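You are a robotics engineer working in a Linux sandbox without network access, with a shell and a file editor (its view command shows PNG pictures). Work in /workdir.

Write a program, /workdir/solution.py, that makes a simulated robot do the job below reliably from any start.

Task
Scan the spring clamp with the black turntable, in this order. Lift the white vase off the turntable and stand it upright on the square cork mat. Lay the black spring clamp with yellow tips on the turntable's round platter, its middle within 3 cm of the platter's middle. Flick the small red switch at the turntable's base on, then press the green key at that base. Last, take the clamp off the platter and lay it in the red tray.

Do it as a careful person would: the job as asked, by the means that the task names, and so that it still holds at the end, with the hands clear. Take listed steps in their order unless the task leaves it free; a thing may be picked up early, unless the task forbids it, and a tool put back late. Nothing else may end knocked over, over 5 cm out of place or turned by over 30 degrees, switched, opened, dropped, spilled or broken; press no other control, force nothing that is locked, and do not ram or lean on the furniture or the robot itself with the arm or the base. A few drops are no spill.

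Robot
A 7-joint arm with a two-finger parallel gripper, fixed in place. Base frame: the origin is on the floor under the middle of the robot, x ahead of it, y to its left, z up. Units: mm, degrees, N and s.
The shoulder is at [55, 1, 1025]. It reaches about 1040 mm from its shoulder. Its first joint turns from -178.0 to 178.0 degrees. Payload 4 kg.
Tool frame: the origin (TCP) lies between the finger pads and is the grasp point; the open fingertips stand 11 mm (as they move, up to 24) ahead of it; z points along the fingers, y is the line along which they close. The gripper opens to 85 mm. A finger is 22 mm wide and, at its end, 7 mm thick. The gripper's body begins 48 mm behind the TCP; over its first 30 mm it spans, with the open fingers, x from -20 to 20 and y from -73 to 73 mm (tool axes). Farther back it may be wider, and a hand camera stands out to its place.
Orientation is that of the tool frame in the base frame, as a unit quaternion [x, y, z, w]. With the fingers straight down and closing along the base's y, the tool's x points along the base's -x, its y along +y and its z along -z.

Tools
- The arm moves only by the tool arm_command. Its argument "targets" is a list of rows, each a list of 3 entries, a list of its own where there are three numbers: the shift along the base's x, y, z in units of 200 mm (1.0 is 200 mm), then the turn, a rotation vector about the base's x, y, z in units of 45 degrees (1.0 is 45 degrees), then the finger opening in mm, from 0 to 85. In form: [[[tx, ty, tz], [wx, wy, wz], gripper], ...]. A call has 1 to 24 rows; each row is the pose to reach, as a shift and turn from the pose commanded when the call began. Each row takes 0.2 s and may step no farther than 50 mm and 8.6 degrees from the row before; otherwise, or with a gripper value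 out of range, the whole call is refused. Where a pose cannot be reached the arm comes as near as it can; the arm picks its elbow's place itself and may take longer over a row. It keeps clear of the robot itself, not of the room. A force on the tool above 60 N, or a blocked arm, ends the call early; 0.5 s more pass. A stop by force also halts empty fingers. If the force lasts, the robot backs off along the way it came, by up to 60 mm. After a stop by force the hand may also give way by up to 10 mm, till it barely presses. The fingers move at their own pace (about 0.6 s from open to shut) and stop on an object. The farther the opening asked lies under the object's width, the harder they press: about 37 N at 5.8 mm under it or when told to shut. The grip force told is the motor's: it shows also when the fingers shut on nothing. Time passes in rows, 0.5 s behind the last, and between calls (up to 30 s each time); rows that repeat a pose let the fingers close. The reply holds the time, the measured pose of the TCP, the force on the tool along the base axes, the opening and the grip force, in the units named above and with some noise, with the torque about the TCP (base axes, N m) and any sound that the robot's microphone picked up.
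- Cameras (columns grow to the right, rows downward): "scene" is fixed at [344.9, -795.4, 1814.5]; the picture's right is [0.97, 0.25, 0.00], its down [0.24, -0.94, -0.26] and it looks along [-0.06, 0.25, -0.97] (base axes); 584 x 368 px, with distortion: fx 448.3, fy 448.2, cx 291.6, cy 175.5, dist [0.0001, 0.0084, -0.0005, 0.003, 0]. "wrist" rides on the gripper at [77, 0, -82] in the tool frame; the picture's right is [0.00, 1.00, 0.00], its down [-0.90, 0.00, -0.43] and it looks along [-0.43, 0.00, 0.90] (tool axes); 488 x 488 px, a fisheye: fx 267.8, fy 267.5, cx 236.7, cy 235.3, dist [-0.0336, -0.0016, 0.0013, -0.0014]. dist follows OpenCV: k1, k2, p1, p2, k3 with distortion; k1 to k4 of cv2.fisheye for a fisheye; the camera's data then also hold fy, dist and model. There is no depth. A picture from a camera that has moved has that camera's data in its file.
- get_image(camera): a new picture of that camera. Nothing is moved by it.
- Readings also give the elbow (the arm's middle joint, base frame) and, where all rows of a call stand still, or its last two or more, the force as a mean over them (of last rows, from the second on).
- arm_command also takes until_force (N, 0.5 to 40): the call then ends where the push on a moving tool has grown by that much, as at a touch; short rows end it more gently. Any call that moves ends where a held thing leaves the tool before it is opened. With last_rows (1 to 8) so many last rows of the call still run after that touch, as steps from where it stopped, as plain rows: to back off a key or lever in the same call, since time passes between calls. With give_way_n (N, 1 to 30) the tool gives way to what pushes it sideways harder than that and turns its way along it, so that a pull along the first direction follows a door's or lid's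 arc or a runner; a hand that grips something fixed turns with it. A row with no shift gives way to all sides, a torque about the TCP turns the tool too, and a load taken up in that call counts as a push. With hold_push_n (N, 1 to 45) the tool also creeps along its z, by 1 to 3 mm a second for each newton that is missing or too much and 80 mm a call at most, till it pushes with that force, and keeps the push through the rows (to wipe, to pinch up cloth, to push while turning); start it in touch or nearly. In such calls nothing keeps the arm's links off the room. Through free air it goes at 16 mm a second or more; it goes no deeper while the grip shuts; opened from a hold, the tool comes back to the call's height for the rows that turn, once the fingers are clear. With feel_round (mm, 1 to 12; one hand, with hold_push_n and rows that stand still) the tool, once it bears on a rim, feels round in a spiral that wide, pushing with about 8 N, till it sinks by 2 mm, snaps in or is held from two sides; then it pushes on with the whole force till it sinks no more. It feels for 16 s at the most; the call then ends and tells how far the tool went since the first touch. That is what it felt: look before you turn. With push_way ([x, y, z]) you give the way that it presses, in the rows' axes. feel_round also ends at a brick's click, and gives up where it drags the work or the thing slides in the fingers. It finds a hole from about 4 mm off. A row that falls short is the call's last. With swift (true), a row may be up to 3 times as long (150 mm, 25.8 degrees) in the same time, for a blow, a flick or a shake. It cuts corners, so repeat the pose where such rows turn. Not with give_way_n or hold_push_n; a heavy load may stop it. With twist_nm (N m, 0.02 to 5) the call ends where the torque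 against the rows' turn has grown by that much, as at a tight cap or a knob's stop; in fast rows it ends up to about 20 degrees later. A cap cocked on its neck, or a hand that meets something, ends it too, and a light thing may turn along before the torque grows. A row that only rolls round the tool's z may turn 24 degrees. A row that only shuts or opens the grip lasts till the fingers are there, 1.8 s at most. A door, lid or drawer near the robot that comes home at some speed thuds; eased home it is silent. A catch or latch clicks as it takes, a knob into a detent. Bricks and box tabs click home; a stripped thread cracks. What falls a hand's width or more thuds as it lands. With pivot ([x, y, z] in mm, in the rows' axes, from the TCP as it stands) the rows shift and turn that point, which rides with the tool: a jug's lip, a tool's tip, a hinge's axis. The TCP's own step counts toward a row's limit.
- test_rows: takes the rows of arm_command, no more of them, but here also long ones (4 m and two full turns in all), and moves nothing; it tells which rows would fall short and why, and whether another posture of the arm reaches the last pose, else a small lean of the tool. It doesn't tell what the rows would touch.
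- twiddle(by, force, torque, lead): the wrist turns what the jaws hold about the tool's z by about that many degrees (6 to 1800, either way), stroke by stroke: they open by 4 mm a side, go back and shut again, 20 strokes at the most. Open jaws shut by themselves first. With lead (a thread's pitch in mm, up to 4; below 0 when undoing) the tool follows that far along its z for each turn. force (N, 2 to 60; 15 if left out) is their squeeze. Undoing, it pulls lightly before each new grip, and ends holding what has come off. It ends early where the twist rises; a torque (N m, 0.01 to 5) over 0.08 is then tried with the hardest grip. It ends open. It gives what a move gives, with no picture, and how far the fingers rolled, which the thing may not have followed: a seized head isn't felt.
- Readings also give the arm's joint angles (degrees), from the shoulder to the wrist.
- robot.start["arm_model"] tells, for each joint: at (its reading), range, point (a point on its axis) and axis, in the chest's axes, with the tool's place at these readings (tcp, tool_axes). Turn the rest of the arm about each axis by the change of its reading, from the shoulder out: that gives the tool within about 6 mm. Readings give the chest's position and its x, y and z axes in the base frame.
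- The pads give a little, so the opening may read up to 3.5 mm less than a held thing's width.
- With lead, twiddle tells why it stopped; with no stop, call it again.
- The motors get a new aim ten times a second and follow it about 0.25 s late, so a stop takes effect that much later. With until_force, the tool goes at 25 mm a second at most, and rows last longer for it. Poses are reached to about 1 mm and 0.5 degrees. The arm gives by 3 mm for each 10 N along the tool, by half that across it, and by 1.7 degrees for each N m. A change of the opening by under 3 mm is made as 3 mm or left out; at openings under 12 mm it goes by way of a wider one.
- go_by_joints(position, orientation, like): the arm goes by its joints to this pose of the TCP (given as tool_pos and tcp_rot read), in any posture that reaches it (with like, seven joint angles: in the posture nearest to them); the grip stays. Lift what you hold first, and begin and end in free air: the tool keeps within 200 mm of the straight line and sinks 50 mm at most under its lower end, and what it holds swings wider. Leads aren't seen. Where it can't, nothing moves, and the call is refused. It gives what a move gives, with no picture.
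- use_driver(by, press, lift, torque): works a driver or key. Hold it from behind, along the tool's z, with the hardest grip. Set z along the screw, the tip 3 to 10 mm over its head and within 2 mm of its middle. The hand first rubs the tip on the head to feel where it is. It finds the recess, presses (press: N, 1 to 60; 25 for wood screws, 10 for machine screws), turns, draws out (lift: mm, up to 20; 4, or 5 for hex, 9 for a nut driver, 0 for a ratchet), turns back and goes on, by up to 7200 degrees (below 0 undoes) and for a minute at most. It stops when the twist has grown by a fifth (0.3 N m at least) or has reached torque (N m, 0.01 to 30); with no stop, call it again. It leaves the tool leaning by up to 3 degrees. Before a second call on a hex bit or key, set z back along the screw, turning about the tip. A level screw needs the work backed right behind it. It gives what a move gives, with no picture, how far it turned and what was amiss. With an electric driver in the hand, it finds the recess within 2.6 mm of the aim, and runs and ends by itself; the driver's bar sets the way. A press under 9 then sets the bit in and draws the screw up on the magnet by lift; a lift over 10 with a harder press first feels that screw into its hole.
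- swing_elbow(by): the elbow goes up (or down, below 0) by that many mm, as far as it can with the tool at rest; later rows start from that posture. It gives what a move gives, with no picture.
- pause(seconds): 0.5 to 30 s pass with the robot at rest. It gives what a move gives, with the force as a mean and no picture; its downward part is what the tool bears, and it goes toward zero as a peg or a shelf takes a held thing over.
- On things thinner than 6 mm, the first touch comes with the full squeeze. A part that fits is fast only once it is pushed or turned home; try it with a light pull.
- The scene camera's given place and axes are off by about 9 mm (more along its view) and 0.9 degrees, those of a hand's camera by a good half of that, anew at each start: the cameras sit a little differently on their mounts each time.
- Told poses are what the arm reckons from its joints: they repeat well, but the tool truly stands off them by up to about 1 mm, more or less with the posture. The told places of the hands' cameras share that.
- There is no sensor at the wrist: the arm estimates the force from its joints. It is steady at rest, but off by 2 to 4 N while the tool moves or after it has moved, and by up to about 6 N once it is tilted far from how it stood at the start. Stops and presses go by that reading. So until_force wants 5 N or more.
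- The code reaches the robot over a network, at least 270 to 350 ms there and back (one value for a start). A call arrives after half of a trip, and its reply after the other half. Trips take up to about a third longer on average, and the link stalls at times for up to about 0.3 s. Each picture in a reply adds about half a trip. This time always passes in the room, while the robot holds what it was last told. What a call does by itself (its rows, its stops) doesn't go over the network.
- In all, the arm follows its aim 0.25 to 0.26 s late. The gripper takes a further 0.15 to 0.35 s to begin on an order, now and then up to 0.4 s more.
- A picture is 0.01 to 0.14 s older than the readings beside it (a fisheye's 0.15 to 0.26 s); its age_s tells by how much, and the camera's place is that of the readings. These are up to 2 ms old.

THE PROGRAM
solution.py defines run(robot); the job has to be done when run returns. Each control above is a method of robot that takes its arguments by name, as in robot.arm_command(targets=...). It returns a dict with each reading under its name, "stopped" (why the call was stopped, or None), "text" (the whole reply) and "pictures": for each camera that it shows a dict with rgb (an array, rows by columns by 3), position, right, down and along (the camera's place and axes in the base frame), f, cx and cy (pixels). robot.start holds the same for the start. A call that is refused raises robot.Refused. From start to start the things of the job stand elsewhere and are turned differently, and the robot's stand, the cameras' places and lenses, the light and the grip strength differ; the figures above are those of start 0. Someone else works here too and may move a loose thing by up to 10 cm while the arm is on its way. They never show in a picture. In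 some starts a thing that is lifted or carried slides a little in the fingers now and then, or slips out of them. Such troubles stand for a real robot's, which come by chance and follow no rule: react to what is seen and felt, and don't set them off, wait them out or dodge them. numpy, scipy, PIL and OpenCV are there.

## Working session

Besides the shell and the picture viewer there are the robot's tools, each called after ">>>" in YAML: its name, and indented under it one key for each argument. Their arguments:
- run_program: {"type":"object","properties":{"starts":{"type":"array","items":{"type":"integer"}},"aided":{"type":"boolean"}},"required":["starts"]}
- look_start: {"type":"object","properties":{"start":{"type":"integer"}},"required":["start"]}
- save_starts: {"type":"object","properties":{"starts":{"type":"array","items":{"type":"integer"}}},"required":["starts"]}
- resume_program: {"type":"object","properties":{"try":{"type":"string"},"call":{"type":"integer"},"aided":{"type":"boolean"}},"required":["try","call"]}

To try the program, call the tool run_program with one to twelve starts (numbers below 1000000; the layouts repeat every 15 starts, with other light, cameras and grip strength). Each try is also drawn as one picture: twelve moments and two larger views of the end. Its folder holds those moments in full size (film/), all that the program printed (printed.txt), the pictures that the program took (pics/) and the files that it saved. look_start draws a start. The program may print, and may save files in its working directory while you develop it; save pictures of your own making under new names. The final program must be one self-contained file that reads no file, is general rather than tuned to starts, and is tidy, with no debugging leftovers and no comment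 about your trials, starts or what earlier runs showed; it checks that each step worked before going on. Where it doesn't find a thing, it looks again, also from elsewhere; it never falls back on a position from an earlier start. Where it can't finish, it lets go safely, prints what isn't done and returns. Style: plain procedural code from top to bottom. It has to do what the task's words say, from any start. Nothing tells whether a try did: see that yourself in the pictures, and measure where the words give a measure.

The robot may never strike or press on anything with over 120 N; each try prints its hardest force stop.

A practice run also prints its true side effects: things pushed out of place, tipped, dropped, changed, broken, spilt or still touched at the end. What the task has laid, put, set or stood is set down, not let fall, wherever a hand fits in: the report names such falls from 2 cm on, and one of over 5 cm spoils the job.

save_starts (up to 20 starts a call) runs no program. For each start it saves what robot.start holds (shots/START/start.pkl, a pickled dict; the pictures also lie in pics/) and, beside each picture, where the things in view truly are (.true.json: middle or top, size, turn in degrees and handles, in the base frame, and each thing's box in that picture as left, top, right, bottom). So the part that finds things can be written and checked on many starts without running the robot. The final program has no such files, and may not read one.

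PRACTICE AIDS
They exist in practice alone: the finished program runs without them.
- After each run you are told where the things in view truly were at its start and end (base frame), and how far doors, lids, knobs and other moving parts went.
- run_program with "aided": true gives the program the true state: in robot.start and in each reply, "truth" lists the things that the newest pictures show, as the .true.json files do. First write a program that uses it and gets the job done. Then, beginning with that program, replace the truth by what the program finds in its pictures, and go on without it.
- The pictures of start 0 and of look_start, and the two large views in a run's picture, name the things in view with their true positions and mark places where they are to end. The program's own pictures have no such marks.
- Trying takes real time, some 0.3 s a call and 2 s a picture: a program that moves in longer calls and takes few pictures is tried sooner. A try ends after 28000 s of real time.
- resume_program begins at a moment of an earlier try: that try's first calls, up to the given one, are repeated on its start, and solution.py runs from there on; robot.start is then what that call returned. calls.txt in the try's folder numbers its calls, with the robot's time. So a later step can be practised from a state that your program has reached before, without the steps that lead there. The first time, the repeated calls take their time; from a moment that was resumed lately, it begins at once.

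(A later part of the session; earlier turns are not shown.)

```bash
cd /workdir && cat dev/p0_head.py dev/p2_move.py
```

```text
"""Scan a spring clamp on a turntable: vase to the mat, clamp to the platter, switch on,
key pressed, clamp to the tray.  Lengths are in mm, angles in degrees, forces in N."""
import itertools

import cv2
import numpy as np
from scipy.optimize import least_squares
from scipy.spatial import ConvexHull, cKDTree
from scipy.spatial.transform import Rotation

UP = np.array([0.0, 0.0, 1.0])

# The robot.
FULL_OPEN = 85.0
UPPER_ARM, FOREARM, WRIST_TO_TCP = 420.8, 314.4, 309.5
REACH = (300.0, 729.0)                      # comfortable span from shoulder to wrist
CAMERA_IN_TOOL = np.array([77.0, 0.0, -82.0])
CAMERA_LEAN = 25.5

# The things.  Each has its origin in the middle of its underside.  The turntable's x runs
# from its controls to its back, the clamp's toward its jaws, the tray's along its length.
BENCH_HEIGHT_GUESS = 720.0
HOUSING = (120.0, 110.0, 55.0)              # half length, half width, height
PLATTER_RADIUS, PLATTER_TOP = 97.0, 67.0
SCREW = np.array([109.3, 99.2, 54.7])
DOT_COUNT, DOT_RADIUS, DOT_HEIGHT = 7, 80.2, 67.5
SWITCH_PIVOT = np.array([-120.0, 88.0, 27.0])
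KEY_FACE = np.array([-130.0, -85.0, 27.5])
MAT = (50.0, 50.0, 10.0)
TRAY = (90.0, 70.0, 35.0)
TRAY_WALL = 3.0
VASE_PROFILE = np.array([[0, 20], [12, 27], [35, 34], [58, 28], [82, 14], [100, 20]], float)
CLAMP_ARM = np.array([[60, 13], [50, 17.6], [35, 20], [10, 21.2], [-12, 23], [-38, 28], [-66, 37]])
CLAMP_SLEEVE = np.array([[-35.6, 36.2], [-70.7, 39.5]])
CLAMP_PIVOT, CLAMP_HEIGHT = 10.0, 24.0

arm = {}        # the robot, its last reading, the opening asked for and what it holds
world = {}      # the bench's height and the pose (position, rotation) of each thing


class Trouble(Exception):
    """A step cannot be finished."""


# ---------------------------------------------------------------- geometry

def heading(angle):
    return np.array([np.cos(np.radians(angle)), np.sin(np.radians(angle)), 0.0])


def bearing(vector):
    return np.degrees(np.arctan2(vector[1], vector[0]))


def wrap(angle):
    return (angle + 180.0) % 360.0 - 180.0


def turn(axis, angle):
    return Rotation.from_rotvec(np.radians(angle) * np.asarray(axis, float)).as_matrix()


def flat_pose(x, y, z, yaw):
    return np.array([x, y, z], float), turn(UP, yaw)


def yaw_of(pose):
    return bearing(pose[1][:, 0])


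def placed(pose, points):
    return np.asarray(points) @ pose[1].T + pose[0]


def local(pose, points):
    return (np.asarray(points) - pose[0]) @ pose[1]


def compose(a, b):
    return placed(a, b[0]), a[1] @ b[1]


def inverse(pose):
    return -pose[0] @ pose[1], pose[1].T


def shifted(pose, shift):
    return pose[0] + shift, pose[1]


def tool_rotation(azimuth, tilt, spin=0.0):
    """Fingers down and tilted toward the azimuth; with no spin the camera is on top."""
    return turn(UP, azimuth) @ turn([0, -1, 0], tilt) @ turn([1, 0, 0], 180) @ turn(UP, spin)


def box_corners(low, high):
    return np.array(list(itertools.product(*zip(low, high))), float)


def ring(radius, z, count=24):
    return np.array([radius * heading(a) + z * UP for a in np.arange(count) * 360.0 / count])


def outline(half_x, half_y, z, spacing=8.0):
    corners = np.array([[1, 1], [-1, 1], [-1, -1], [1, -1], [1, 1]]) * [half_x, half_y]
    edges = [np.linspace(a, b, int(np.linalg.norm(b - a) / spacing), endpoint=False)
             for a, b in zip(corners, corners[1:])]
    return np.insert(np.vstack(edges), 2, z, axis=1)


def surface_points(name):
    """Points on a thing, in its own frame, for keeping clear of it."""
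    if name == "vase":
        heights = np.linspace(0, 100, 11)
        radii = np.interp(heights, [0, 35, 100], [20, 34, 20])
        return np.vstack([ring(r, z, 16) for z, r in zip(heights, radii)] + [ring(8, 100, 4)])
    if name == "clamp":
        x = np.linspace(-76, 76, 20)
        y = np.interp(x, [-76, -28, -10, 45, 76], [47, 41, 30, 26, 8])
        return np.vstack([np.c_[x, side * y, np.full(20, z)]
                          for side in (-1, 1) for z in (3, CLAMP_HEIGHT)])
    if name == "mat":
        return np.vstack([outline(r, r, MAT[2]) for r in (10, 30, MAT[0])])
    if name == "tray":
        return np.vstack([outline(TRAY[0] - inset, TRAY[1] - inset, z) for inset, z in
                          ((0, TRAY[2]), (TRAY_WALL, TRAY[2]), (TRAY_WALL, 22), (TRAY_WALL, 10))])
    return np.vstack([outline(*HOUSING), outline(HOUSING[0], HOUSING[1], 35)]
                     + [ring(r, PLATTER_TOP, int(r / 2)) for r in (15, 35, 55, 75, PLATTER_RADIUS)])


SURFACE = {name: surface_points(name) for name in ("turntable", "vase", "mat", "clamp", "tray")}


def fingertip_lead(opening):
    """How far the fingertips stand ahead of the TCP; they swing forward as they shut."""
    return 24.0 - 57.0 * (0.9947 - np.sqrt(1.0 - (opening / 114.0 - 0.103) ** 2))


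def hand_boxes(opening):
    """Boxes (low corner, high corner) round the hand, in the tool frame."""
    tip, half = fingertip_lead(opening), opening / 2
    span = 60 + 13 * opening / FULL_OPEN
    boxes = [([-20, -span, -90], [20, span, -48]), ([-42, -48, -330], [42, 48, -78]),
             ([40, -25, -130], [100, 25, -70])]
    for low, high in (([-11, half, tip - 37], [11, half + 7, tip]),
                      ([-14, half, -48], [14, half + 30, tip - 35])):
        boxes += [(low, high), ([low[0], -high[1], low[2]], [high[0], -low[1], high[2]])]
    return np.array(boxes, float)


def obstacles(*ignored):
    return np.vstack([placed(world[name], SURFACE[name]) for name in SURFACE
                      if name in world and name not in ignored] or [np.zeros((1, 3))])


def hand_clearance(pose, opening, points):
    boxes = hand_boxes(opening)
    points = local(pose, points)[:, None]
    gaps = np.maximum(np.maximum(boxes[:, 0] - points, points - boxes[:, 1]), 0)
    return np.sqrt((gaps ** 2).sum(axis=2).min())


def lowest_point(pose, opening):
    boxes = hand_boxes(opening)
    return pose[0][2] + np.minimum(boxes[:, 0] * pose[1][2], boxes[:, 1] * pose[1][2]).sum(axis=1).min()


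def radial(point):
    return bearing(point - arm["shoulder"])


def wrist_twist(pose):
    """Roughly the last joint's angle: how far the camera's side is turned from straight out."""
    outward = heading(radial(pose[0]))
    swing = Rotation.align_vectors([-UP], [pose[1][:, 2]])[0]
    return wrap(bearing(swing.apply(pose[1][:, 0])) - bearing(outward))


def posture(pose):
    """The joint angles that give a pose with the elbow up and the wrist bent the usual way."""
    wrist = pose[0] - WRIST_TO_TCP * pose[1][:, 2] - arm["shoulder"]
    span = np.linalg.norm(wrist)
    rise = np.degrees(np.arcsin(wrist[2] / span))
    at_shoulder, at_wrist = (np.degrees(np.arccos(np.clip((span ** 2 + a ** 2 - b ** 2) / (2 * span * a), -1, 1)))
                             for a, b in ((UPPER_ARM, FOREARM), (FOREARM, UPPER_ARM)))
    hand = tool_rotation(bearing(wrist), 90 + rise - at_wrist).T @ pose[1]
    return np.array([bearing(wrist), 90 - rise - at_shoulder, 0, at_shoulder + at_wrist, -bearing(-hand[:, 2]),
                     np.degrees(np.arccos(np.clip(hand[2, 2], -1, 1))), bearing(hand[2])])


def strain(pose):
    """Zero for a pose that the arm reaches with ease, 100 and more where it does not reach it."""
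    span = np.linalg.norm(pose[0] - WRIST_TO_TCP * pose[1][:, 2] - arm["shoulder"])
    twist = abs(wrist_twist(pose))
    beyond = max(REACH[0] - span, span - REACH[1], twist - 125)
    if beyond > 0:
        return 100.0 + beyond
    roll, bend = np.abs(posture(pose)[4:6])
    return max(beyond + 40, 0) / 6 + twist / 40 + max(roll - 70, 0) / 30 + max(20 - bend, 0) / 6


# ---------------------------------------------------------------- moving

def remember(reading):
    arm["reading"] = reading
    return reading


def tool_pose():
    reading = arm["reading"]
    return np.array(reading["tool_pos"], float), Rotation.from_quat(reading["tcp_rot"]).as_matrix()


def felt_force():
    return np.array(arm["reading"].get("mean force", arm["reading"]["wrist_force"]), float)


def follow(poses, **guards):
    """Go through the poses, one to a row.  False if the arm was stopped or fell short."""
    for first in range(0, len(poses), 24):
        batch, base = poses[first:first + 24], arm["aim"]
        rows = [[((position - base[0]) / 200).tolist(),
                 (Rotation.from_matrix(rotation @ base[1].T).as_rotvec(degrees=True) / 45).tolist(),
                 float(arm["opening"])] for position, rotation in batch]
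        reading = remember(arm["robot"].arm_command(targets=rows, **guards))
        arm["clicks"] += "click" in str(reading.get("heard"))
        short = "short" in reading["text"] or np.linalg.norm(tool_pose()[0] - batch[-1][0]) > 12
        if short or reading["stopped"]:
            arm["aim"] = tool_pose()
            return False
        arm["aim"] = batch[-1]
    return True


def straight(start, end, step):
    swing = Rotation.from_matrix(end[1] @ start[1].T).as_rotvec()
    count = int(max(np.linalg.norm(end[0] - start[0]) / step, np.degrees(np.linalg.norm(swing)) / 7)) + 1
    return [(start[0] + s * (end[0] - start[0]), Rotation.from_rotvec(s * swing).as_matrix() @ start[1])
            for s in np.arange(1, count + 1) / count]


def move(pose, step=20.0, rest=1, **guards):
    return follow(straight(arm["aim"], pose, step) + [pose] * rest, **guards)


def set_opening(opening):
    arm["opening"] = opening
    follow([arm["aim"]] * 5)
    return arm["reading"]["width"]


def sweep(start, end, step):
    """Poses along an arc round the robot, with the wrist turning the way that keeps it off its limit."""
    def described(pose):
        offset = pose[0] - arm["shoulder"]
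        twist = wrist_twist(pose)
        lean = Rotation.from_matrix(turn(UP, -bearing(offset)) @ pose[1]
                                    @ tool_rotation(twist, 0).T).as_rotvec()
        return np.r_[np.hypot(*offset[:2]), bearing(offset), offset[2], twist, lean]

    def pose_at(values):
        position = arm["shoulder"] + values[0] * heading(values[1]) + values[2] * UP
        return position, (turn(UP, values[1]) @ Rotation.from_rotvec(values[4:]).as_matrix()
                          @ tool_rotation(values[3], 0))

    a, b = described(start), described(end)
    probes = [pose_at(a + s * (b - a)) for s in np.linspace(0, 1, 11)]
    rows = max(max(np.linalg.norm(q[0] - p[0]) / step,
                   np.degrees(Rotation.from_matrix(q[1] @ p[1].T).magnitude()) / 7.5)
               for p, q in zip(probes, probes[1:]))
    count = int(10 * rows) + 1
    return [pose_at(a + s * (b - a)) for s in np.arange(1, count + 1) / count]


def room_at(pose, points):
    """The gap between the hand, with what it holds, and the bench or the other things."""
    room = min(hand_clearance(pose, arm["opening"], points.data),
               lowest_point(pose, arm["opening"]) - world["bench"])
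    if arm["held"]:
        name, grip = arm["held"]
        load = placed(compose(pose, grip), SURFACE[name])
        room = min(room, points.query(load)[0].min(), load[:, 2].min() - world["bench"])
    return room


def things_in_the_way():
    return cKDTree(obstacles(arm["held"][0] if arm["held"] else None))


def free_path(goal):
    """Poses to a goal in free air, rising as far as it takes to pass over the things on the way."""
    start, points = arm["aim"], things_in_the_way()
    step = 25.0 if arm["held"] else 45.0
    for height in min(start[0][2], goal[0][2]) + np.arange(0, 300, 10):
        above = [shifted(pose, max(height - pose[0][2], 0) * UP) for pose in (start, goal)]
        across = sweep(*above, step)
        if all(room_at(pose, points) >= 20 for pose in above + across):
            break
    rise = straight(start, above[0], 20) if height > start[0][2] else []
    descent = straight(above[1], goal, 20) if height > goal[0][2] else []
    return rise + across + descent + [goal]


def aloft(pose):
    """The pose raised well over everything on the bench, and drawn in as far as the reach demands."""
    pose = shifted(pose, max(world["bench"] + 320 - pose[0][2], 0) * UP)
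    outward = heading(radial(pose[0]))
    return min((shifted(pose, shift * outward) for shift in range(-200, 101, 20)),
               key=lambda moved: strain(moved) + np.linalg.norm(moved[0] - pose[0]) / 40)


def wound_up():
    return np.any(np.abs(arm["reading"]["joint angles"])[[2, 4, 6]] > [85, 135, 160])


def unwind(goal):
    """Rise clear of the things and go by the joints to high above the goal, in a plain posture."""
    robot = arm["robot"]
    try:
        remember(robot.swing_elbow(by=300))
        arm["aim"] = tool_pose()
        high = aloft(arm["aim"])
        move(shifted(arm["aim"], min(high[0][2] - arm["aim"][0][2], 100) * UP))
        if move(high, 30):
            over = aloft(goal)
            like = posture(over)
            if abs(like[4]) > 90:
                like[4:] = wrap(like[4] + 180), -like[5], wrap(like[6] + 180)
            remember(robot.go_by_joints(position=over[0].tolist(), like=like.tolist(),
                                        orientation=Rotation.from_matrix(over[1]).as_quat().tolist()))
    except robot.Refused:
        pass
    arm["aim"] = tool_pose()


def travel(goal):
    """Go to a pose in free air, in a posture that leaves the joints room to work."""
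    for attempt in range(3):
        arrived = follow(free_path(goal))
        arm["aim"] = tool_pose()
        if arm["reading"]["stopped"] or attempt == 2 or arrived and (attempt or not wound_up()):
            return arrived
        unwind(goal)


def viewpoint(target, distance, azimuth=0.0, slant=10.0):
    """A pose from which the hand's camera sees the target clear of the fingers.

    The azimuth counts from straight out and the slant from straight down; the pose departs
    from both as little as the arm's reach and the things nearby allow.  What the hand holds
    is kept level."""
    options = []
    for swing, lean in itertools.product(range(-90, 91, 15), range(-10, 41, 5)):
        direction = radial(target) + azimuth + swing
        if arm["held"]:
            rotation = turn(UP, direction - bearing(arm["aim"][1][:, 0])) @ arm["aim"][1]
            sight = rotation @ turn([0, 1, 0], 22 + lean / 2 - CAMERA_LEAN)[:, 2]
        else:
            rotation = tool_rotation(direction, slant + lean + CAMERA_LEAN - 10)
            sight = tool_rotation(direction, slant + lean)[:, 2]
        pose = target - distance * sight - rotation @ CAMERA_IN_TOOL, rotation
        options.append((strain(pose) + abs(swing) / 10 + abs(lean) / 4, pose))
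    options.sort(key=lambda option: option[0])
    points = things_in_the_way()
    for cost, pose in options:
        if cost < 100 and room_at(pose, points) > 20:
            return pose
    return viewpoint(target, distance + 40, azimuth, slant) if distance < 500 else options[0][1]
```

```bash
cd /workdir && cat dev/p3_look.py dev/p9_debug.py
```

```text
# ---------------------------------------------------------------- looking

LOOSE_THINGS = ("tray", "mat", "clamp", "vase")


def look(camera):
    view = make_view(arm["robot"].get_image(camera=camera)["pictures"][camera])
    if arm["held"]:
        world[arm["held"][0]] = compose(tool_pose(), arm["held"][1])
    if camera == "scene":
        return view
    view["pose"] = compose(view["told"], arm["camera error"])
    return without_hand(view, tool_pose(), arm["reading"]["width"])


def clear_sight(view, name):
    """The view less the vase and the clamp where they may hide the thing sought, and less
    the false edges that the turntable's marks would give the clamp's black arms."""
    others = [other for other in ("vase", "clamp") if other != name and other in world]
    view = without(view, [shape for other in others for shape in shapes_of(other, world[other])], 3)
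    if name == "clamp" and "turntable" in world:
        dark = view["colours"]["dark"].copy()
        for shape in shapes_of("turntable", world["turntable"]):
            paint(dark, project(view, shape), 1)
        view["colours"] = dict(view["colours"], dark=dark)
    return view


def resting(name, pose):
    """The pose laid level on the surface that lies under it."""
    rise = 0.0
    for support, (half_x, half_y, top) in (("mat", MAT), ("tray", (*TRAY[:2], TRAY_WALL)), ("turntable", HOUSING)):
        if name in ("vase", "clamp") and support in world:
            x, y = np.abs(local(world[support], pose[0])[:2])
            if x < half_x and y < half_y:
                rise = PLATTER_TOP if support == "turntable" and np.hypot(x, y) < PLATTER_RADIUS + 5 else top
    return flat_pose(*pose[0][:2], world["bench"] + rise, yaw_of(pose))


def difference(name, a, b):
    """About how far a thing's edge lies from where it was."""
    swing = 0 if name == "vase" else turn_between(name, yaw_of(a), yaw_of(b))
    return np.linalg.norm(a[0] - b[0]) + swing + 60 * np.linalg.norm(a[1][:, 2] - b[1][:, 2])


def best_fit(views, name, starts, freedom, least_met=0.6, least_in_sight=0.35):
    """The fit that the pictures bear out best, or None if they bear out none."""
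    if name == "turntable":
        least_met -= 0.15           # its shadow blurs its lower edges
    best = 0, None
    for start in starts:
        pose = fit_outline(views, name, start, freedom)
        in_sight, met, marks = np.transpose([agreement(view, name, pose) for view in views])
        if in_sight.min() > least_in_sight and met.min() > least_met and marks.sum() > best[0]:
            best = marks.sum(), pose
    return best[1]


def search(view, name, centre, reach):
    """Likely poses round a place, on the bench and on whatever else the thing may rest."""
    rises = (0, PLATTER_TOP) if name in ("vase", "clamp") else (0,)
    poses = [pose for rise in rises
             for pose in rough_poses(view, name, np.append(centre[:2], world["bench"] + rise), reach)]
    return [resting(name, pose) for pose in poses if abs(resting(name, pose)[0][2] - pose[0][2]) < 15]


def fit_marks(views, turntables, camera_freedom, turntable_freedom):
    """The camera's error and the turntable's pose that best explain the white marks, or None."""
    marks = [white_marks(view, turntable) for view, turntable in zip(views, turntables)]
    if sum(len(screws) + len(dots) / 2 for screws, _, dots in marks) < 3 * len(views):
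        return None
    start = resting("turntable", turntables[0])

    def unpack(values):
        return (compose(arm["camera error"], small_pose(values[:6] * camera_freedom)),
                nudged(start, values[6:] * turntable_freedom))

    def errors(values):
        error, turntable = unpack(values)
        return np.concatenate([mark_errors(compose(view["told"], error), view["pinhole"], seen, turntable)
                               for view, seen in zip(views, marks)] + [0.4 * values])

    fit = least_squares(errors, np.zeros(12), loss="soft_l1", f_scale=0.5)
    return unpack(fit.x) if np.median(np.abs(fit.fun[:-12])) < 0.8 else None


def update(view, name):
    """Find a thing in the hand's picture, where it was or as far off as someone may have moved it."""
    view, expected = clear_sight(view, name), world[name]
    pose = best_fit([view], name, [expected], LEVEL, 0.8, 0.08)
    if pose is None:
        pose = best_fit([view], name, [expected] + search(view, name, expected[0], 140), LEVEL)
    if pose is None:
        pose = best_fit([view], name, [expected], LEVEL, 0.55, 0.08)
        if pose is None or difference(name, pose, expected) > 5:
            return False
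    if name == "turntable":
        fit = fit_marks([view], [pose], 0.001, (5, 5, 0.01, 0.01, 0.01, 1))
        pose = pose if fit is None else fit[1]
    world[name] = pose
    return True


def update_grip(view):
    """Allow for how the held thing has slid in the fingers."""
    name = arm["held"][0]
    pose = best_fit([clear_sight(view, name)], name, [world[name]], IN_HAND[name], 0.5, 0.08)
    if pose is not None and difference(name, pose, world[name]) > 5:
        world[name] = pose
        arm["held"] = name, compose(inverse(tool_pose()), pose)


def update_neighbours(view, name):
    for other in LOOSE_THINGS:
        if other != name and other in world and not (arm["held"] and arm["held"][0] == other):
            near = np.linalg.norm(world[other][0] - view["pose"][0]) < 400
            if near and agreement(clear_sight(view, other), other, world[other])[0] > 0.8:
                update(view, other)


def spot(view, name, centre, reach):
    """Find a thing roughly, anywhere round a place."""
    if name == "vase" and name not in world:
        centre, reach = world["turntable"][0], 140
    view = clear_sight(view, name)
    pose = best_fit([view], name, search(view, name, centre, reach), ANY_HEIGHT, 0.75)
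    if pose is not None:
        world[name] = resting(name, pose)
    return pose is not None


def hunt(name):
    """Seek a thing all over: with the fixed camera, then with both from several places of the arm."""
    scene = look("scene")
    if spot(scene, name, arm["shoulder"], 1050):
        return
    middle = on_plane(scene["pose"], scene["pinhole"], [scene["pinhole"][:2, 2]], world["bench"])[0]
    direction = radial(world["turntable"][0] if "turntable" in world else middle)
    for swing in (0, -35, 35, -70, 70):
        target = arm["shoulder"] + 620 * heading(direction + swing)
        target[2] = world["bench"]
        travel(viewpoint(target, 470))
        if spot(look("wrist"), name, target, 450) or spot(look("scene"), name, arm["shoulder"], 1050):
            return
    if name not in world:
        raise Trouble(f"the {name} is nowhere to be seen")


def locate(name):
    """Look at a thing from close by; where it does not seem to lie level, also from a second side."""
    for attempt in range(4):
        if attempt or name not in world:
            hunt(name)
        views = []
        for azimuth, slant in ((0, 10), (45 if attempt % 2 else -45, 25)):
            target = world[name][0] + SURFACE[name][:, 2].mean() * UP
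            travel(viewpoint(target, (300 if name == "turntable" else 240) + 30 * attempt, azimuth, slant))
            view = look("wrist")
            world[name] = resting(name, world[name])
            found = update(view, name)
            views.append(clear_sight(view, name))
            if found and (name not in ("vase", "clamp") or agreement(views[-1], name, world[name])[1] > 0.72):
                update_neighbours(view, name)
                return
        starts = [world[name]] + rough_poses(view, name, world[name][0], 140)
        pose = best_fit(views, name, starts, ANY_POSE if name in ("vase", "clamp") else LEVEL, 0.55)
        if pose is not None:
            level = resting(name, pose)
            world[name] = level if difference(name, pose, level) < 8 else pose
            return
    raise Trouble(f"the {name} cannot be made out")


def calibrate():
    """See the turntable from four sides: that gives its pose, the bench's height and the camera's error."""
    views, turntables = [], []
    for azimuth, slant, distance, aside in ((-55, 15, 300, 60), (0, -5, 260, 0), (55, 15, 300, -60), (20, 38, 290, 0)):
        centre = world["turntable"][0] + PLATTER_TOP * UP
        travel(viewpoint(centre + aside * heading(radial(centre) + azimuth + 90), distance, azimuth, slant))
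        view = clear_sight(look("wrist"), "turntable")
        pose = best_fit([view], "turntable", search(view, "turntable", centre, 140), ANY_HEIGHT)
        if pose is not None:
            views.append(view)
            turntables.append(pose)
            world["turntable"] = resting("turntable", pose)
    fit = len(views) > 2 and fit_marks(views, turntables, (4, 4, 8, 0.5, 0.5, 0.5), (40, 40, 3, 0.01, 0.01, 10))
    if fit:
        arm["camera error"], world["turntable"] = fit
        world["bench"] = world["turntable"][0][2]
    return bool(fit)


def survey():
    hunt("turntable")
    scene = look("scene")
    for name in LOOSE_THINGS:
        spot(scene, name, arm["shoulder"], 1050)
    for _ in range(3):
        if calibrate():
            break
        hunt("turntable")
    else:
        raise Trouble("the turntable cannot be made out")
    for name in ("tray", "clamp", "mat"):
        locate(name)


def switch_is_on(view):
    """Whether the lever's red tip stands up, and no longer down."""
    tips = placed(world["turntable"], [SWITCH_PIVOT + turn([0, 1, 0], angle) @ [-22, 0, 0] for angle in (-25, 25)])
    down, up = sample(cv2.blur(view["colours"]["red"], (3, 3)), project(view, tips)[None])[0]
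    return up > 0.5 > down


# ================================================================ DEBUG (practice builds only)
import pickle, time as _time
_NAMES = dict(vase='plaster vase model', mat='cork box liner', clamp='spring clamp', tray='reject tray', turntable='scanner platter')
_D = dict(dump=[], truth=None, depth=0)
def log(*a):
    print('%6.1f' % arm['reading']['time'], ' ' * _D['depth'], *a, file=open('log.txt', 'a'))
def _true(name):
    T = _D['truth'] or []
    for t in T:
        if t['name'] == _NAMES[name]:
            if name == 'turntable':
                tt = [k for k in T if k['name'] == 'scanner turntable']
                return flat_pose(t['top'][0], t['top'][1], 720, (tt[0]['yaw'] if tt else t['yaw']) + 90), 0
            c = np.array(t['centre']); z = t['foot_top_z'][0]
            if name == 'clamp':
                c = c - 21.8 * heading(t['yaw'] + 90); z = t['centre'][2] - 12
            return flat_pose(c[0], c[1], z, t['yaw']), t['tilt']
def _show(name):
    if name not in world: return 'none'
    p = world[name]; s = '%s yaw %.0f tilt %.0f' % (p[0].round(1), yaw_of(p), np.degrees(np.arccos(min(p[1][2, 2], 1))))
    t = _true(name)
    if t: s += ' ERR %s %.1f tt %s' % ((p[0] - t[0][0]).round(1), 0 if name == 'vase' else turn_between(name, yaw_of(p), yaw_of(t[0])), t[1])
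    return s
class _Spy:
    def __init__(self, robot): self.robot = robot
    def __getattr__(self, key):
        item = getattr(self.robot, key)
        if key in ('start', 'Refused'): return item
        def call(**kw):
            try: r = item(**kw)
            except self.robot.Refused as e:
                log('REFUSED', key, e); raise
            if key == 'get_image':
                _D['truth'] = r.get('truth')
                pic = dict(r['pictures'][kw['camera']]); pic['rgb'] = cv2.imencode('.jpg', pic['rgb'], [1, 97])[1]
                _D['dump'].append(dict(cam=pic, truth=r.get('truth'), tool=tool_pose(), width=arm['reading']['width'], held=arm['held'], world=dict(world), error=arm['camera error']))
                log('pic', len(_D['dump']) - 1, kw['camera'])
            else:
                if key != 'arm_command': log('POSTURE', key, np.round(r['joint angles']))
                if r.get('stopped'): log('stop:', r['stopped'][:90], r['wrist_force'], r['tool_pos'], r['width'])
                if 'short' in r['text']: log('SHORT', [l for l in r['text'].split('\n') if 'short' in l][0][-120:], np.round(r['joint angles']))
                if r.get('heard'): log('heard', r['heard'])
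            return r
        return call
def _wrap(name, after):
    inner = globals()[name]
    def outer(*a, **k):
        _D['depth'] += 1
        try: r = inner(*a, **k)
        finally: _D['depth'] -= 1
        s = after(r, *a)
        if s: log(name, s)
        return r
    globals()[name] = outer
_wrap('update', lambda r, v, n: '%s %s q%s %s' % (n, 'ok' if r else 'NOTFOUND', np.round(agreement(clear_sight(v, n), n, world[n])[:2], 2), _show(n)))
_wrap('update_grip', lambda r, v: _show(arm['held'][0]) + ' q%s w %s' % (np.round(agreement(clear_sight(v, arm['held'][0]), arm['held'][0], world[arm['held'][0]])[:2], 2), arm['reading']['width']))
_wrap('spot', lambda r, v, n, *a: '%s %s %s' % (n, 'ok' if r else 'NOTFOUND', _show(n)))
_wrap('locate', lambda r, n: n + ' ' + _show(n))
_wrap('calibrate', lambda r: '%s %s cam %s' % (r, _show('turntable'), arm['camera error'][0].round(1)))
_wrap('travel', lambda r, g: '%s %s %s elbow z %.0f' % ('ok' if r else 'FAILED', tool_pose()[0].round(), np.round(arm['reading']['joint angles']).astype(int), arm['reading']['elbow'][2]))
_wrap('plan_grasp', lambda r, n, p: '%s %s open %s tilt %.0f twist %.0f room %.0f' % (n, r[0][0].round(), r[1], np.degrees(np.arccos(-r[0][1][2, 2])), wrist_twist(r[0]), hand_clearance(r[0], r[1], obstacles(n, 'turntable') if world[n][0][2] > 770 else obstacles(n))))
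_wrap('pick', lambda r, n, p: '%s %s w %s f %s' % (n, 'ok' if r else 'FAILED', arm['reading']['width'], arm['reading']['finger_force']))
_wrap('lower_until_touch', lambda r, g, n: '%s height %.1f lean %.0f force %s' % (n, r, np.degrees(np.arccos(min(1, compose(g, arm['held'][1])[1][2, 2]))), felt_force()))
_wrap('switch_is_on', lambda r, v: str(r))
_wrap('push_key', lambda r: str(r))
_wrap('let_down', lambda r, n: 'LETDOWN ' + n)
_wrap('move', lambda r, *a: '%s %s' % (tool_pose()[0].round(1), felt_force()) if len(a) > 1 and a[1] <= 3 else None)
_run = run
def run(robot):
    t0 = _time.process_time()
    try: _run(_Spy(robot))
    finally:
        log('END cpu %.0f' % (_time.process_time() - t0))
        pickle.dump(_D['dump'], open('dump.pkl', 'wb'))
```

```bash
cd /workdir && cat dev/p1_vision.py; cat dev/replay.py dev/chk.py dev/ed.py
```

```text
# ---------------------------------------------------------------- pictures

def tube(start, end, height, radii):
    """A bar with rounded ends that lies level between two points."""
    ball = np.vstack([ring(np.cos(a), np.sin(a), 8) for a in np.radians([-70, -35, 0, 35, 70])]) * radii
    return np.vstack([ball + [*point, height] for point in (start, end)])


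def lever(angle):
    return box_corners([-26.5, -7, -2], [0, 7, 3]) @ turn([0, 1, 0], angle).T + SWITCH_PIVOT


def block(half_x, half_y, height):
    return box_corners([-half_x, -half_y, 0], [half_x, half_y, height])


def clamp_parts():
    parts = [("yellow", box_corners([57.5, -7.4, 12], [75.6, 7.4, 24.5]))]
    for side in ([1, 1], [1, -1]):
        spine = CLAMP_ARM * side
        parts += [("yellow", tube(*(CLAMP_SLEEVE * side), 12, [8.5, 8.2, 13.3]))]
        parts += [("dark", tube(a, b, 12.8, [7.5, 7.5, 11.3])) for a, b in zip(spine, spine[1:])]
    return parts


def turntable_parts():
    half_x, half_y, height = HOUSING
    housing = np.vstack([box_corners([-x, -y, 7.5], [x, y, top]) for x, y, top in (
        (half_x, half_y - 6, 47), (half_x - 6, half_y, 47), (half_x - 8, half_y - 8, height))])
    platter = np.vstack([ring(PLATTER_RADIUS, z) for z in (height, PLATTER_TOP)])
    key = np.vstack([ring(9.7, depth, 12)[:, ::-1] for depth in (0, 12)]) + KEY_FACE
    return [("dark", housing), ("dark", platter), ("red", lever(-25)), ("green", key)]


# Each thing as convex parts of one colour.
PARTS = {
    "turntable": turntable_parts(),
    "mat": [("cork", block(*MAT))],
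    "tray": [("red", block(*TRAY))],
    "clamp": clamp_parts(),
    "vase": [("white", np.vstack([ring(r, z, 32) for z, r in VASE_PROFILE[span]]))
             for span in (np.s_[:-1], np.s_[-2:])],
}
FACES = {name: [ConvexHull(points).equations for _, points in parts] for name, parts in PARTS.items()}


def ramp(values, zero, one):
    return np.clip((values - zero) / (one - zero), 0, 1)


def colour_evidence(rgb):
    """For each colour, how much each pixel of a white-balanced picture looks like it, from 0 to about 1."""
    red, green, blue = cv2.split(rgb)
    value = rgb.max(axis=2)
    chroma = value - rgb.min(axis=2)
    saturation = chroma / (value + 0.03)
    hue = wrap(cv2.cvtColor(rgb, cv2.COLOR_RGB2HSV)[..., 0])
    lit = ramp(chroma, 0.05, 0.12)
    return {
        "dark": ramp(value, 0.7, 0.25) * ramp(chroma, 0.3, 0.12),
        "white": 2 * rgb.min(axis=2),
        "red": ramp((red - np.maximum(green, blue)) / (red + 0.03), 0.15, 0.55) * ramp(hue, 22, 14) * lit,
        "green": ramp((green - np.maximum(red, blue)) / (green + 0.03), 0.1, 0.35) * lit,
        "yellow": 1.3 * ramp(1.5 * np.minimum(red, green) - 0.5 * red - blue, 0, 0.45),
        "cork": ramp(saturation, 0.15, 0.45) * ramp(hue, 12, 20) * ramp(hue, 46, 39) * lit,
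    }


def make_view(picture):
    """A picture freed of its lens's distortion and colour cast, with what the searches need."""
    rgb = picture["rgb"].astype(np.float32) / 255
    lens = np.array([[picture["f"], 0, picture["cx"]], [0, picture["fy"], picture["cy"]], [0, 0, 1]])
    distortion = np.asarray(picture["dist"], float)
    valid = np.ones(rgb.shape[:2], np.float32)
    if picture["model"] == "fisheye":
        size = (int(2.7 * picture["f"]),) * 2
        pinhole = np.array([[picture["f"], 0, size[0] / 2], [0, picture["f"], size[1] / 2], [0, 0, 1]])
        maps = cv2.fisheye.initUndistortRectifyMap(lens, distortion, np.eye(3), pinhole, size, cv2.CV_32FC1)
        rows, columns = np.indices(valid.shape)
        valid[np.hypot(columns - picture["cx"], rows - picture["cy"]) > 0.94 * picture["f"]] = 0
    else:
        size, pinhole = rgb.shape[1::-1], lens
        maps = cv2.initUndistortRectifyMap(lens, distortion, np.eye(3), pinhole, size, cv2.CV_32FC1)
    value = rgb.max(axis=2)
    plain = (valid > 0) & (rgb.min(axis=2) > 0.72 * value)
    white = np.median(rgb[plain & (value >= 0.8 * np.percentile(value[plain], 93))], axis=0)
    rgb = cv2.remap(rgb / white, *maps, cv2.INTER_LINEAR, borderMode=cv2.BORDER_REPLICATE)
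    told = np.array(picture["position"], float), np.column_stack([picture[k] for k in ("right", "down", "along")])
    return {"told": told, "pose": told, "pinhole": pinhole,
            "grey": cv2.GaussianBlur(rgb.mean(axis=2), (0, 0), 1.0),
            "colours": colour_evidence(cv2.GaussianBlur(rgb, (0, 0), 0.6)),
            "visible": (cv2.remap(valid, *maps, cv2.INTER_LINEAR) > 0.99).astype(np.float32)}


def project(view, points):
    seen = local(view["pose"], points)
    return seen[..., :2] / np.maximum(seen[..., 2:], 15) * np.diag(view["pinhole"])[:2] + view["pinhole"][:2, 2]


def on_plane(camera, pinhole, pixels, height):
    """Where the lines of sight through the pixels meet level planes."""
    rays = np.c_[pixels, np.ones(len(pixels))] @ np.linalg.inv(pinhole).T @ camera[1].T
    return camera[0] + rays * ((height - camera[0][2]) / rays[:, 2])[:, None]


def paint(canvas, pixels, value=255):
    hull = cv2.convexHull(np.round(np.clip(pixels, -4000, 4000) * 16).astype(np.int32))
    cv2.fillConvexPoly(canvas, hull, value, cv2.LINE_8, 4)


def without(view, shapes, margin):
    """The view with the pixels that show these convex shapes left out."""
    covered = np.zeros(view["grey"].shape, np.uint8)
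    for points in shapes:
        paint(covered, project(view, points))
    covered = cv2.dilate(covered, np.ones((2 * margin + 1,) * 2, np.uint8))
    return dict(view, visible=view["visible"] * (covered == 0))


def shapes_of(name, pose):
    return [placed(pose, points) for _, points in PARTS[name]]


def without_hand(view, pose, opening):
    boxes = np.delete(hand_boxes(opening), [1, 2], axis=0)
    boxes[0, 0, 2] = -120
    return without(view, [placed(pose, box_corners(*box)) for box in boxes], 6)


# ---------------------------------------------------------------- finding a thing in pictures

SYMMETRY = {"turntable": 360, "clamp": 360, "tray": 180, "mat": 90, "vase": 10}
# How far a fit may stray, in x, y, z and round them.
LEVEL = (40, 40, 0.01, 0.01, 0.01, 30)
ANY_HEIGHT = (40, 40, 20, 0.5, 0.5, 30)
ANY_POSE = (30, 30, 15, 12, 12, 20)
IN_HAND = {"vase": (5, 5, 5, 2, 2, 2), "clamp": (5, 5, 0.5, 0.01, 0.01, 0.5)}


def sample(image, pixels):
    return cv2.remap(image, pixels.astype(np.float32), None, cv2.INTER_LINEAR)


def turn_between(name, a, b):
    """The smallest turn that takes a thing from one heading to one that looks like the other."""
    period = SYMMETRY[name]
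    return np.abs((a - b + period / 2) % period - period / 2)


def rough_poses(view, name, centre, reach, count=5):
    """Likely poses of a thing that stands at the centre's height, from a top view of the picture."""
    cell, half = 4.0, 48
    offsets = np.arange(-reach // cell - half, reach // cell + half + 1) * cell
    grid = np.dstack([*np.meshgrid(offsets, offsets), np.zeros((len(offsets),) * 2)]) + centre
    yaws = np.arange(0, SYMMETRY[name], 10)
    scores = np.zeros((len(yaws), *grid.shape[:2]), np.float32)
    for colour in dict(PARTS[name]):
        parts = [points for shade, points in PARTS[name] if shade == colour]
        pixels = project(view, grid + np.vstack(parts)[:, 2].mean() * UP)
        evidence = sample((view["colours"][colour] - 0.5) * view["visible"], pixels)
        for score, yaw in zip(scores, yaws):
            inside = np.zeros((2 * half + 1,) * 2, np.uint8)
            for points in parts:
                paint(inside, (points @ turn(UP, yaw).T)[:, :2] / cell + half, 1)
            around = cv2.dilate(inside, np.ones((9, 9))) - cv2.dilate(inside, np.ones((3, 3)))
            weight = min(inside.sum() / 80, 1)
            score += weight * cv2.filter2D(evidence, -1, inside / inside.sum() - around / around.sum())
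    scores[:, np.linalg.norm(grid - centre, axis=2) > reach] = -9
    poses = []
    for _ in range(count):
        layer, row, column = np.unravel_index(scores.argmax(), scores.shape)
        poses.append(flat_pose(*grid[row, column], yaws[layer]))
        alike = turn_between(name, yaws, yaws[layer]) < 35
        scores[alike, max(row - 6, 0):row + 7, max(column - 6, 0):column + 7] = -9
    return poses


def hidden(faces, points, eye):
    """Which points lie behind, or deep in, the convex body with these faces."""
    rays = (eye - points) / np.linalg.norm(eye - points, axis=1, keepdims=True)
    slopes = rays @ faces[:, :3].T + 1e-9
    crossings = -(points @ faces[:, :3].T + faces[:, 3]) / slopes
    entry = np.where(slopes < 0, crossings, -np.inf).max(axis=1)
    return np.where(slopes > 0, crossings, np.inf).min(axis=1) > np.maximum(entry, 0) + 2


def outline_points(view, name, colour, pose):
    """Points of a thing along the outline of one of its colours in the picture, and the normals there."""
    covered = np.zeros(view["grey"].shape, np.uint8)
    points, normals = [], []
    for corners in [points for shade, points in PARTS[name] if shade == colour]:
        pixels = np.clip(project(view, placed(pose, corners)), -4000, 4000)
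        paint(covered, pixels)
        loop = cv2.convexHull(pixels.astype(np.float32), returnPoints=False).ravel()
        loop = np.append(loop, loop[0])
        sides = np.diff(pixels[loop], axis=0)
        ends = np.append(0, np.cumsum(np.linalg.norm(sides, axis=1) + 1e-6))
        count = int(np.clip(ends[-1] / 3, 8, 160))
        stations = (np.arange(count) + 0.5) * ends[-1] / count
        side = np.searchsorted(ends, stations) - 1
        points.append(np.column_stack([np.interp(stations, ends, axis) for axis in corners[loop].T]))
        normals.append(sides[side, ::-1] * [1, -1] / np.diff(ends)[side, None])
    points, normals = np.vstack(points), np.vstack(normals)
    keep = sample(covered, (project(view, placed(pose, points)) + 2 * normals)[None])[0] < 128
    for (shade, _), faces in zip(PARTS[name], FACES[name]):
        if shade != colour:
            keep &= ~hidden(faces, points, local(pose, view["pose"][0]))
    return points[keep], normals[keep]


def trace_edges(view, name, pose, span):
    """Seek the edge of each colour across the thing's expected outline, within so many steps of it."""
    traces = []
    for colour in dict(PARTS[name]):
        points, normals = outline_points(view, name, colour, pose)
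        if len(points) == 0:
            continue
        pixels = project(view, placed(pose, points))
        depth = np.maximum(local(view["pose"], placed(pose, points))[:, 2:], 40)
        step = np.maximum(0.8 * view["pinhole"][0, 0] / depth, 1)
        offsets = np.arange(-span - 3, span + 4)
        lines = pixels[:, None] + (step * normals)[:, None] * offsets[:, None]
        profile, shown = (sample(image, lines) for image in (view["colours"][colour], view["visible"]))
        drop = (profile[:, :-4] + profile[:, 1:-3] - profile[:, 3:-1] - profile[:, 4:]) / 2
        drop *= np.minimum(shown[:, :-4], shown[:, 4:]) > 0.99
        before, peak, after = drop[:, :-2], drop[:, 1:-1], drop[:, 2:]
        appeal = np.sqrt(np.maximum(peak, 0)) * (peak >= np.maximum(before, after)) / (1 + (offsets[3:-3] / span) ** 2)
        best = np.arange(len(points)), appeal.argmax(axis=1)
        offset = best[1] - span + (after - before)[best] / (2 * np.maximum(2 * peak - before - after, 1e-3)[best])
        seen = shown[:, span:span + 7].min(axis=1) > 0.99
        found = (appeal[best] > 0) & (peak[best] > (0.08 if colour == "white" else 0.25))
        traces.append({"view": view, "points": points[found], "across": (normals / step)[found],
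                       "edges": (pixels + offset[:, None] * step * normals)[found],
                       "total": len(points), "seen": seen.sum(), "matched": (seen & found & (np.abs(offset) < 2)).sum()})
    return traces


def nudged(pose, values):
    shift, rotation = small_pose(values)
    return pose[0] + shift, rotation @ pose[1]


def fit_outline(views, name, start, freedom):
    """Move a thing's pose till its outline lies on the edges in the pictures."""
    def errors(values):
        pose = nudged(start, values * freedom)
        return np.concatenate([((project(t["view"], placed(pose, t["points"])) - t["edges"]) * t["across"]).sum(axis=1)
                               for t in traces] + [values])

    values = np.zeros(6)
    for span in (14, 10, 6, 4, 3):
        traces = [t for view in views for t in trace_edges(view, name, nudged(start, values * freedom), span)]
        values = least_squares(errors, values, loss="cauchy", f_scale=span / 4, max_nfev=12).x
    return nudged(start, values * freedom)


def agreement(view, name, pose):
    """How much of the main colour's outline is in sight, how much of that is met, and a mark for all colours."""
    traces = trace_edges(view, name, pose, 3)
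    main = traces[0] if traces else {"seen": 0, "matched": 0, "total": 1}
    return (main["seen"] / main["total"], main["matched"] / max(main["seen"], 1),
            sum(t["matched"] / (t["total"] + 20) for t in traces))


# ---------------------------------------------------------------- the turntable's white marks

def white_marks(view, turntable):
    """Pixels of the housing's corner screws and of the platter's dots, and the screws' places."""
    grey = view["grey"]
    spots = cv2.morphologyEx(grey, cv2.MORPH_TOPHAT, cv2.getStructuringElement(cv2.MORPH_ELLIPSE, (25, 25)))
    count, labels, boxes, _ = cv2.connectedComponentsWithStats(((spots > 0.17) & (grey - spots < 0.5)).astype(np.uint8))
    screws, places, dots = [], [], []
    for label in range(1, count):
        left, top, width, height, area = boxes[label]
        if area < 4 or max(width, height) > 30:
            continue
        window = np.s_[top:top + height, left:left + width]
        weights = np.maximum(spots[window] - 0.5 * spots[window].max(), 0) * (labels[window] == label)
        if view["visible"][window].min() == 0 or weights.sum() == 0:
            continue
        rows, columns = np.indices(weights.shape)
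        pixel = np.array([left + np.average(columns, weights=weights), top + np.average(rows, weights=weights)])
        at_screws, at_dots = local(turntable, on_plane(view["pose"], view["pinhole"], [pixel, pixel],
                                                       turntable[0][2] + np.array([SCREW[2], DOT_HEIGHT])))
        if np.linalg.norm(np.abs(at_screws) - SCREW) < 9:
            screws.append(pixel)
            places.append(SCREW * np.sign(at_screws))
        elif abs(np.hypot(*at_dots[:2]) - DOT_RADIUS) < 7:
            dots.append(pixel)
    return tuple(np.reshape(items, (-1, size)) for items, size in ((screws, 2), (places, 3), (dots, 2)))


def mark_errors(camera, pinhole, marks, turntable):
    """How far the marks lie, in the turntable's planes, from where they belong."""
    screws, places, dots = marks
    screws = local(turntable, on_plane(camera, pinhole, screws, turntable[0][2] + SCREW[2]))
    dots = local(turntable, on_plane(camera, pinhole, dots, turntable[0][2] + DOT_HEIGHT))
    angles = np.arctan2(dots[:, 1], dots[:, 0]) * DOT_COUNT
    uneven = np.angle(np.exp(1j * angles) * np.conj(np.exp(1j * angles).sum())) / DOT_COUNT
    return np.r_[(screws - places)[:, :2].ravel(), np.hypot(dots[:, 0], dots[:, 1]) - DOT_RADIUS, uneven * DOT_RADIUS]


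def small_pose(values):
    return np.array(values[:3]), Rotation.from_rotvec(values[3:], degrees=True).as_matrix()

"""Shared helpers for replaying dumps."""
import sys,pickle,glob,time,numpy as np,cv2
sys.path.insert(0,'/workdir/dev'); import S
exec(open('/workdir/dev/p9_debug.py').read().split('class _Spy')[0],S.__dict__)
def frames(r,only=None):
    D=pickle.load(open(r+'/dump.pkl','rb'))
    for i,d in enumerate(D):
        if (only and i not in only) or (not only and d['cam']['model']!='fisheye'): continue
        S.world.clear(); S.world.update(d['world']); S._D['truth']=d['truth']; S.arm['camera error']=d['error']
        cam=dict(d['cam'],rgb=cv2.imdecode(d['cam']['rgb'],1)); d['raw']=cam['rgb']
        if d['held']: S.world[d['held'][0]]=S.compose(d['tool'],d['held'][1])
        v=S.make_view(cam)
        if cam['model']=='fisheye':
            v['pose']=S.compose(v['told'],d['error']); v=S.without_hand(v,d['tool'],d['width'])
        yield i,d,v
def overlay(v,items,chan=None,size=400):
    im=np.dstack([np.clip(v['grey'],0,1)**0.7*255]*3).astype(np.uint8)
    if chan: im[...,1]=np.clip(0.4*im[...,1]+150*v['colours'][chan],0,255); im[...,0]//=2; im[...,2]//=2
    im[v['visible']==0,0]=120
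    im=cv2.resize(im,None,fx=2,fy=2,interpolation=cv2.INTER_CUBIC)
    for n,p in items:
        for c in dict(S.PARTS[n]):
            pts,_=S.outline_points(v,n,c,p) if S.outline_points.__code__.co_argcount==4 else S.outline_points(v,[q for s,q in S.PARTS[n] if s==c],p)
            for u in S.project(v,S.placed(p,pts)): cv2.circle(im,tuple(int(x) for x in np.round((2*u+0.5)*4)),4,(0,0,255) if c==S.PARTS[n][0][0] else (255,255,0),-1,8,2)
    u=2*S.project(v,S.placed(items[0][1],S.SURFACE[items[0][0]])); c=np.clip((u.min(0)+u.max(0))/2,0,1400); h=int(min(max((u.max(0)-u.min(0)).max()/2+20,60),600))
    im=cv2.getRectSubPix(im,(2*h,2*h),tuple(map(float,c)))
    return cv2.resize(im,(size,)*2,interpolation=cv2.INTER_AREA if 2*h>size else cv2.INTER_CUBIC)
def sheet(ims,cols,out='/tmp/all.png'):
    while len(ims)%cols: ims.append(ims[0]*0)
    cv2.imwrite(out,np.vstack([np.hstack(ims[i:i+cols]) for i in range(0,len(ims),cols)]))
"""One line a try, then only the unusual lines of its log."""
import sys,re,numpy as np
for r in sys.argv[1:]:
    L=open(r+'/log.txt').read().split('\n'); print('==',r,L[-2].strip()[:30],'|',' '.join('%s:%s'%(m[0][0],m[1]) for m in re.findall(r'lower_until_touch (\w+) height (\S+)','\n'.join(L))),'lean',re.findall(r'lean (\d+)','\n'.join(L))[-1:],'cal',re.findall(r'calibrate.*ERR (\[.*?\] \S+)','\n'.join(L)),'room',re.findall(r'room (\d+)','\n'.join(L))[1:2],'elbow',min(map(int,re.findall(r'elbow z (\d+)','\n'.join(L)))))
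    for l in L:
        m=re.search(r'ERR \[(.*?)\] (\S+) tt (\S+)',l); big=False
        if m and ' spot ' not in l:
            e=np.array(m[1].split(),float); big=np.linalg.norm(e)>4.5 or float(m[2])>3 or (float(m[3])>5 and ' tray' not in l)
        if big or re.search(r'NOTFOUND|FAILED|SHORT|REFUSED|LETDOWN|go_by|thud|False.*cam|push_key False',l) or ('stop:' in l and 'as much as was asked' not in l): print('  ',re.sub(r' +',' ',l)[:165])
H='/workdir/dev/p0_head.py';V='/workdir/dev/p1_vision.py';M='/workdir/dev/p2_move.py';A='/workdir/dev/p3_aided.py';L='/workdir/dev/p3_look.py';J='/workdir/dev/p4_job.py'
def sub(f,a,b):
    s=open(f).read(); assert s.count(a)>=1,(f,a); open(f,'w').write(s.replace(a,b))
def redef(f,name,new):
    s=open(f).read(); i=s.index('def '+name+'(')
    j=s.find('\n\n\n',i); j=len(s.rstrip()) if j<0 else j
    open(f,'w').write(s[:i]+new.strip('\n')+s[j:])
```

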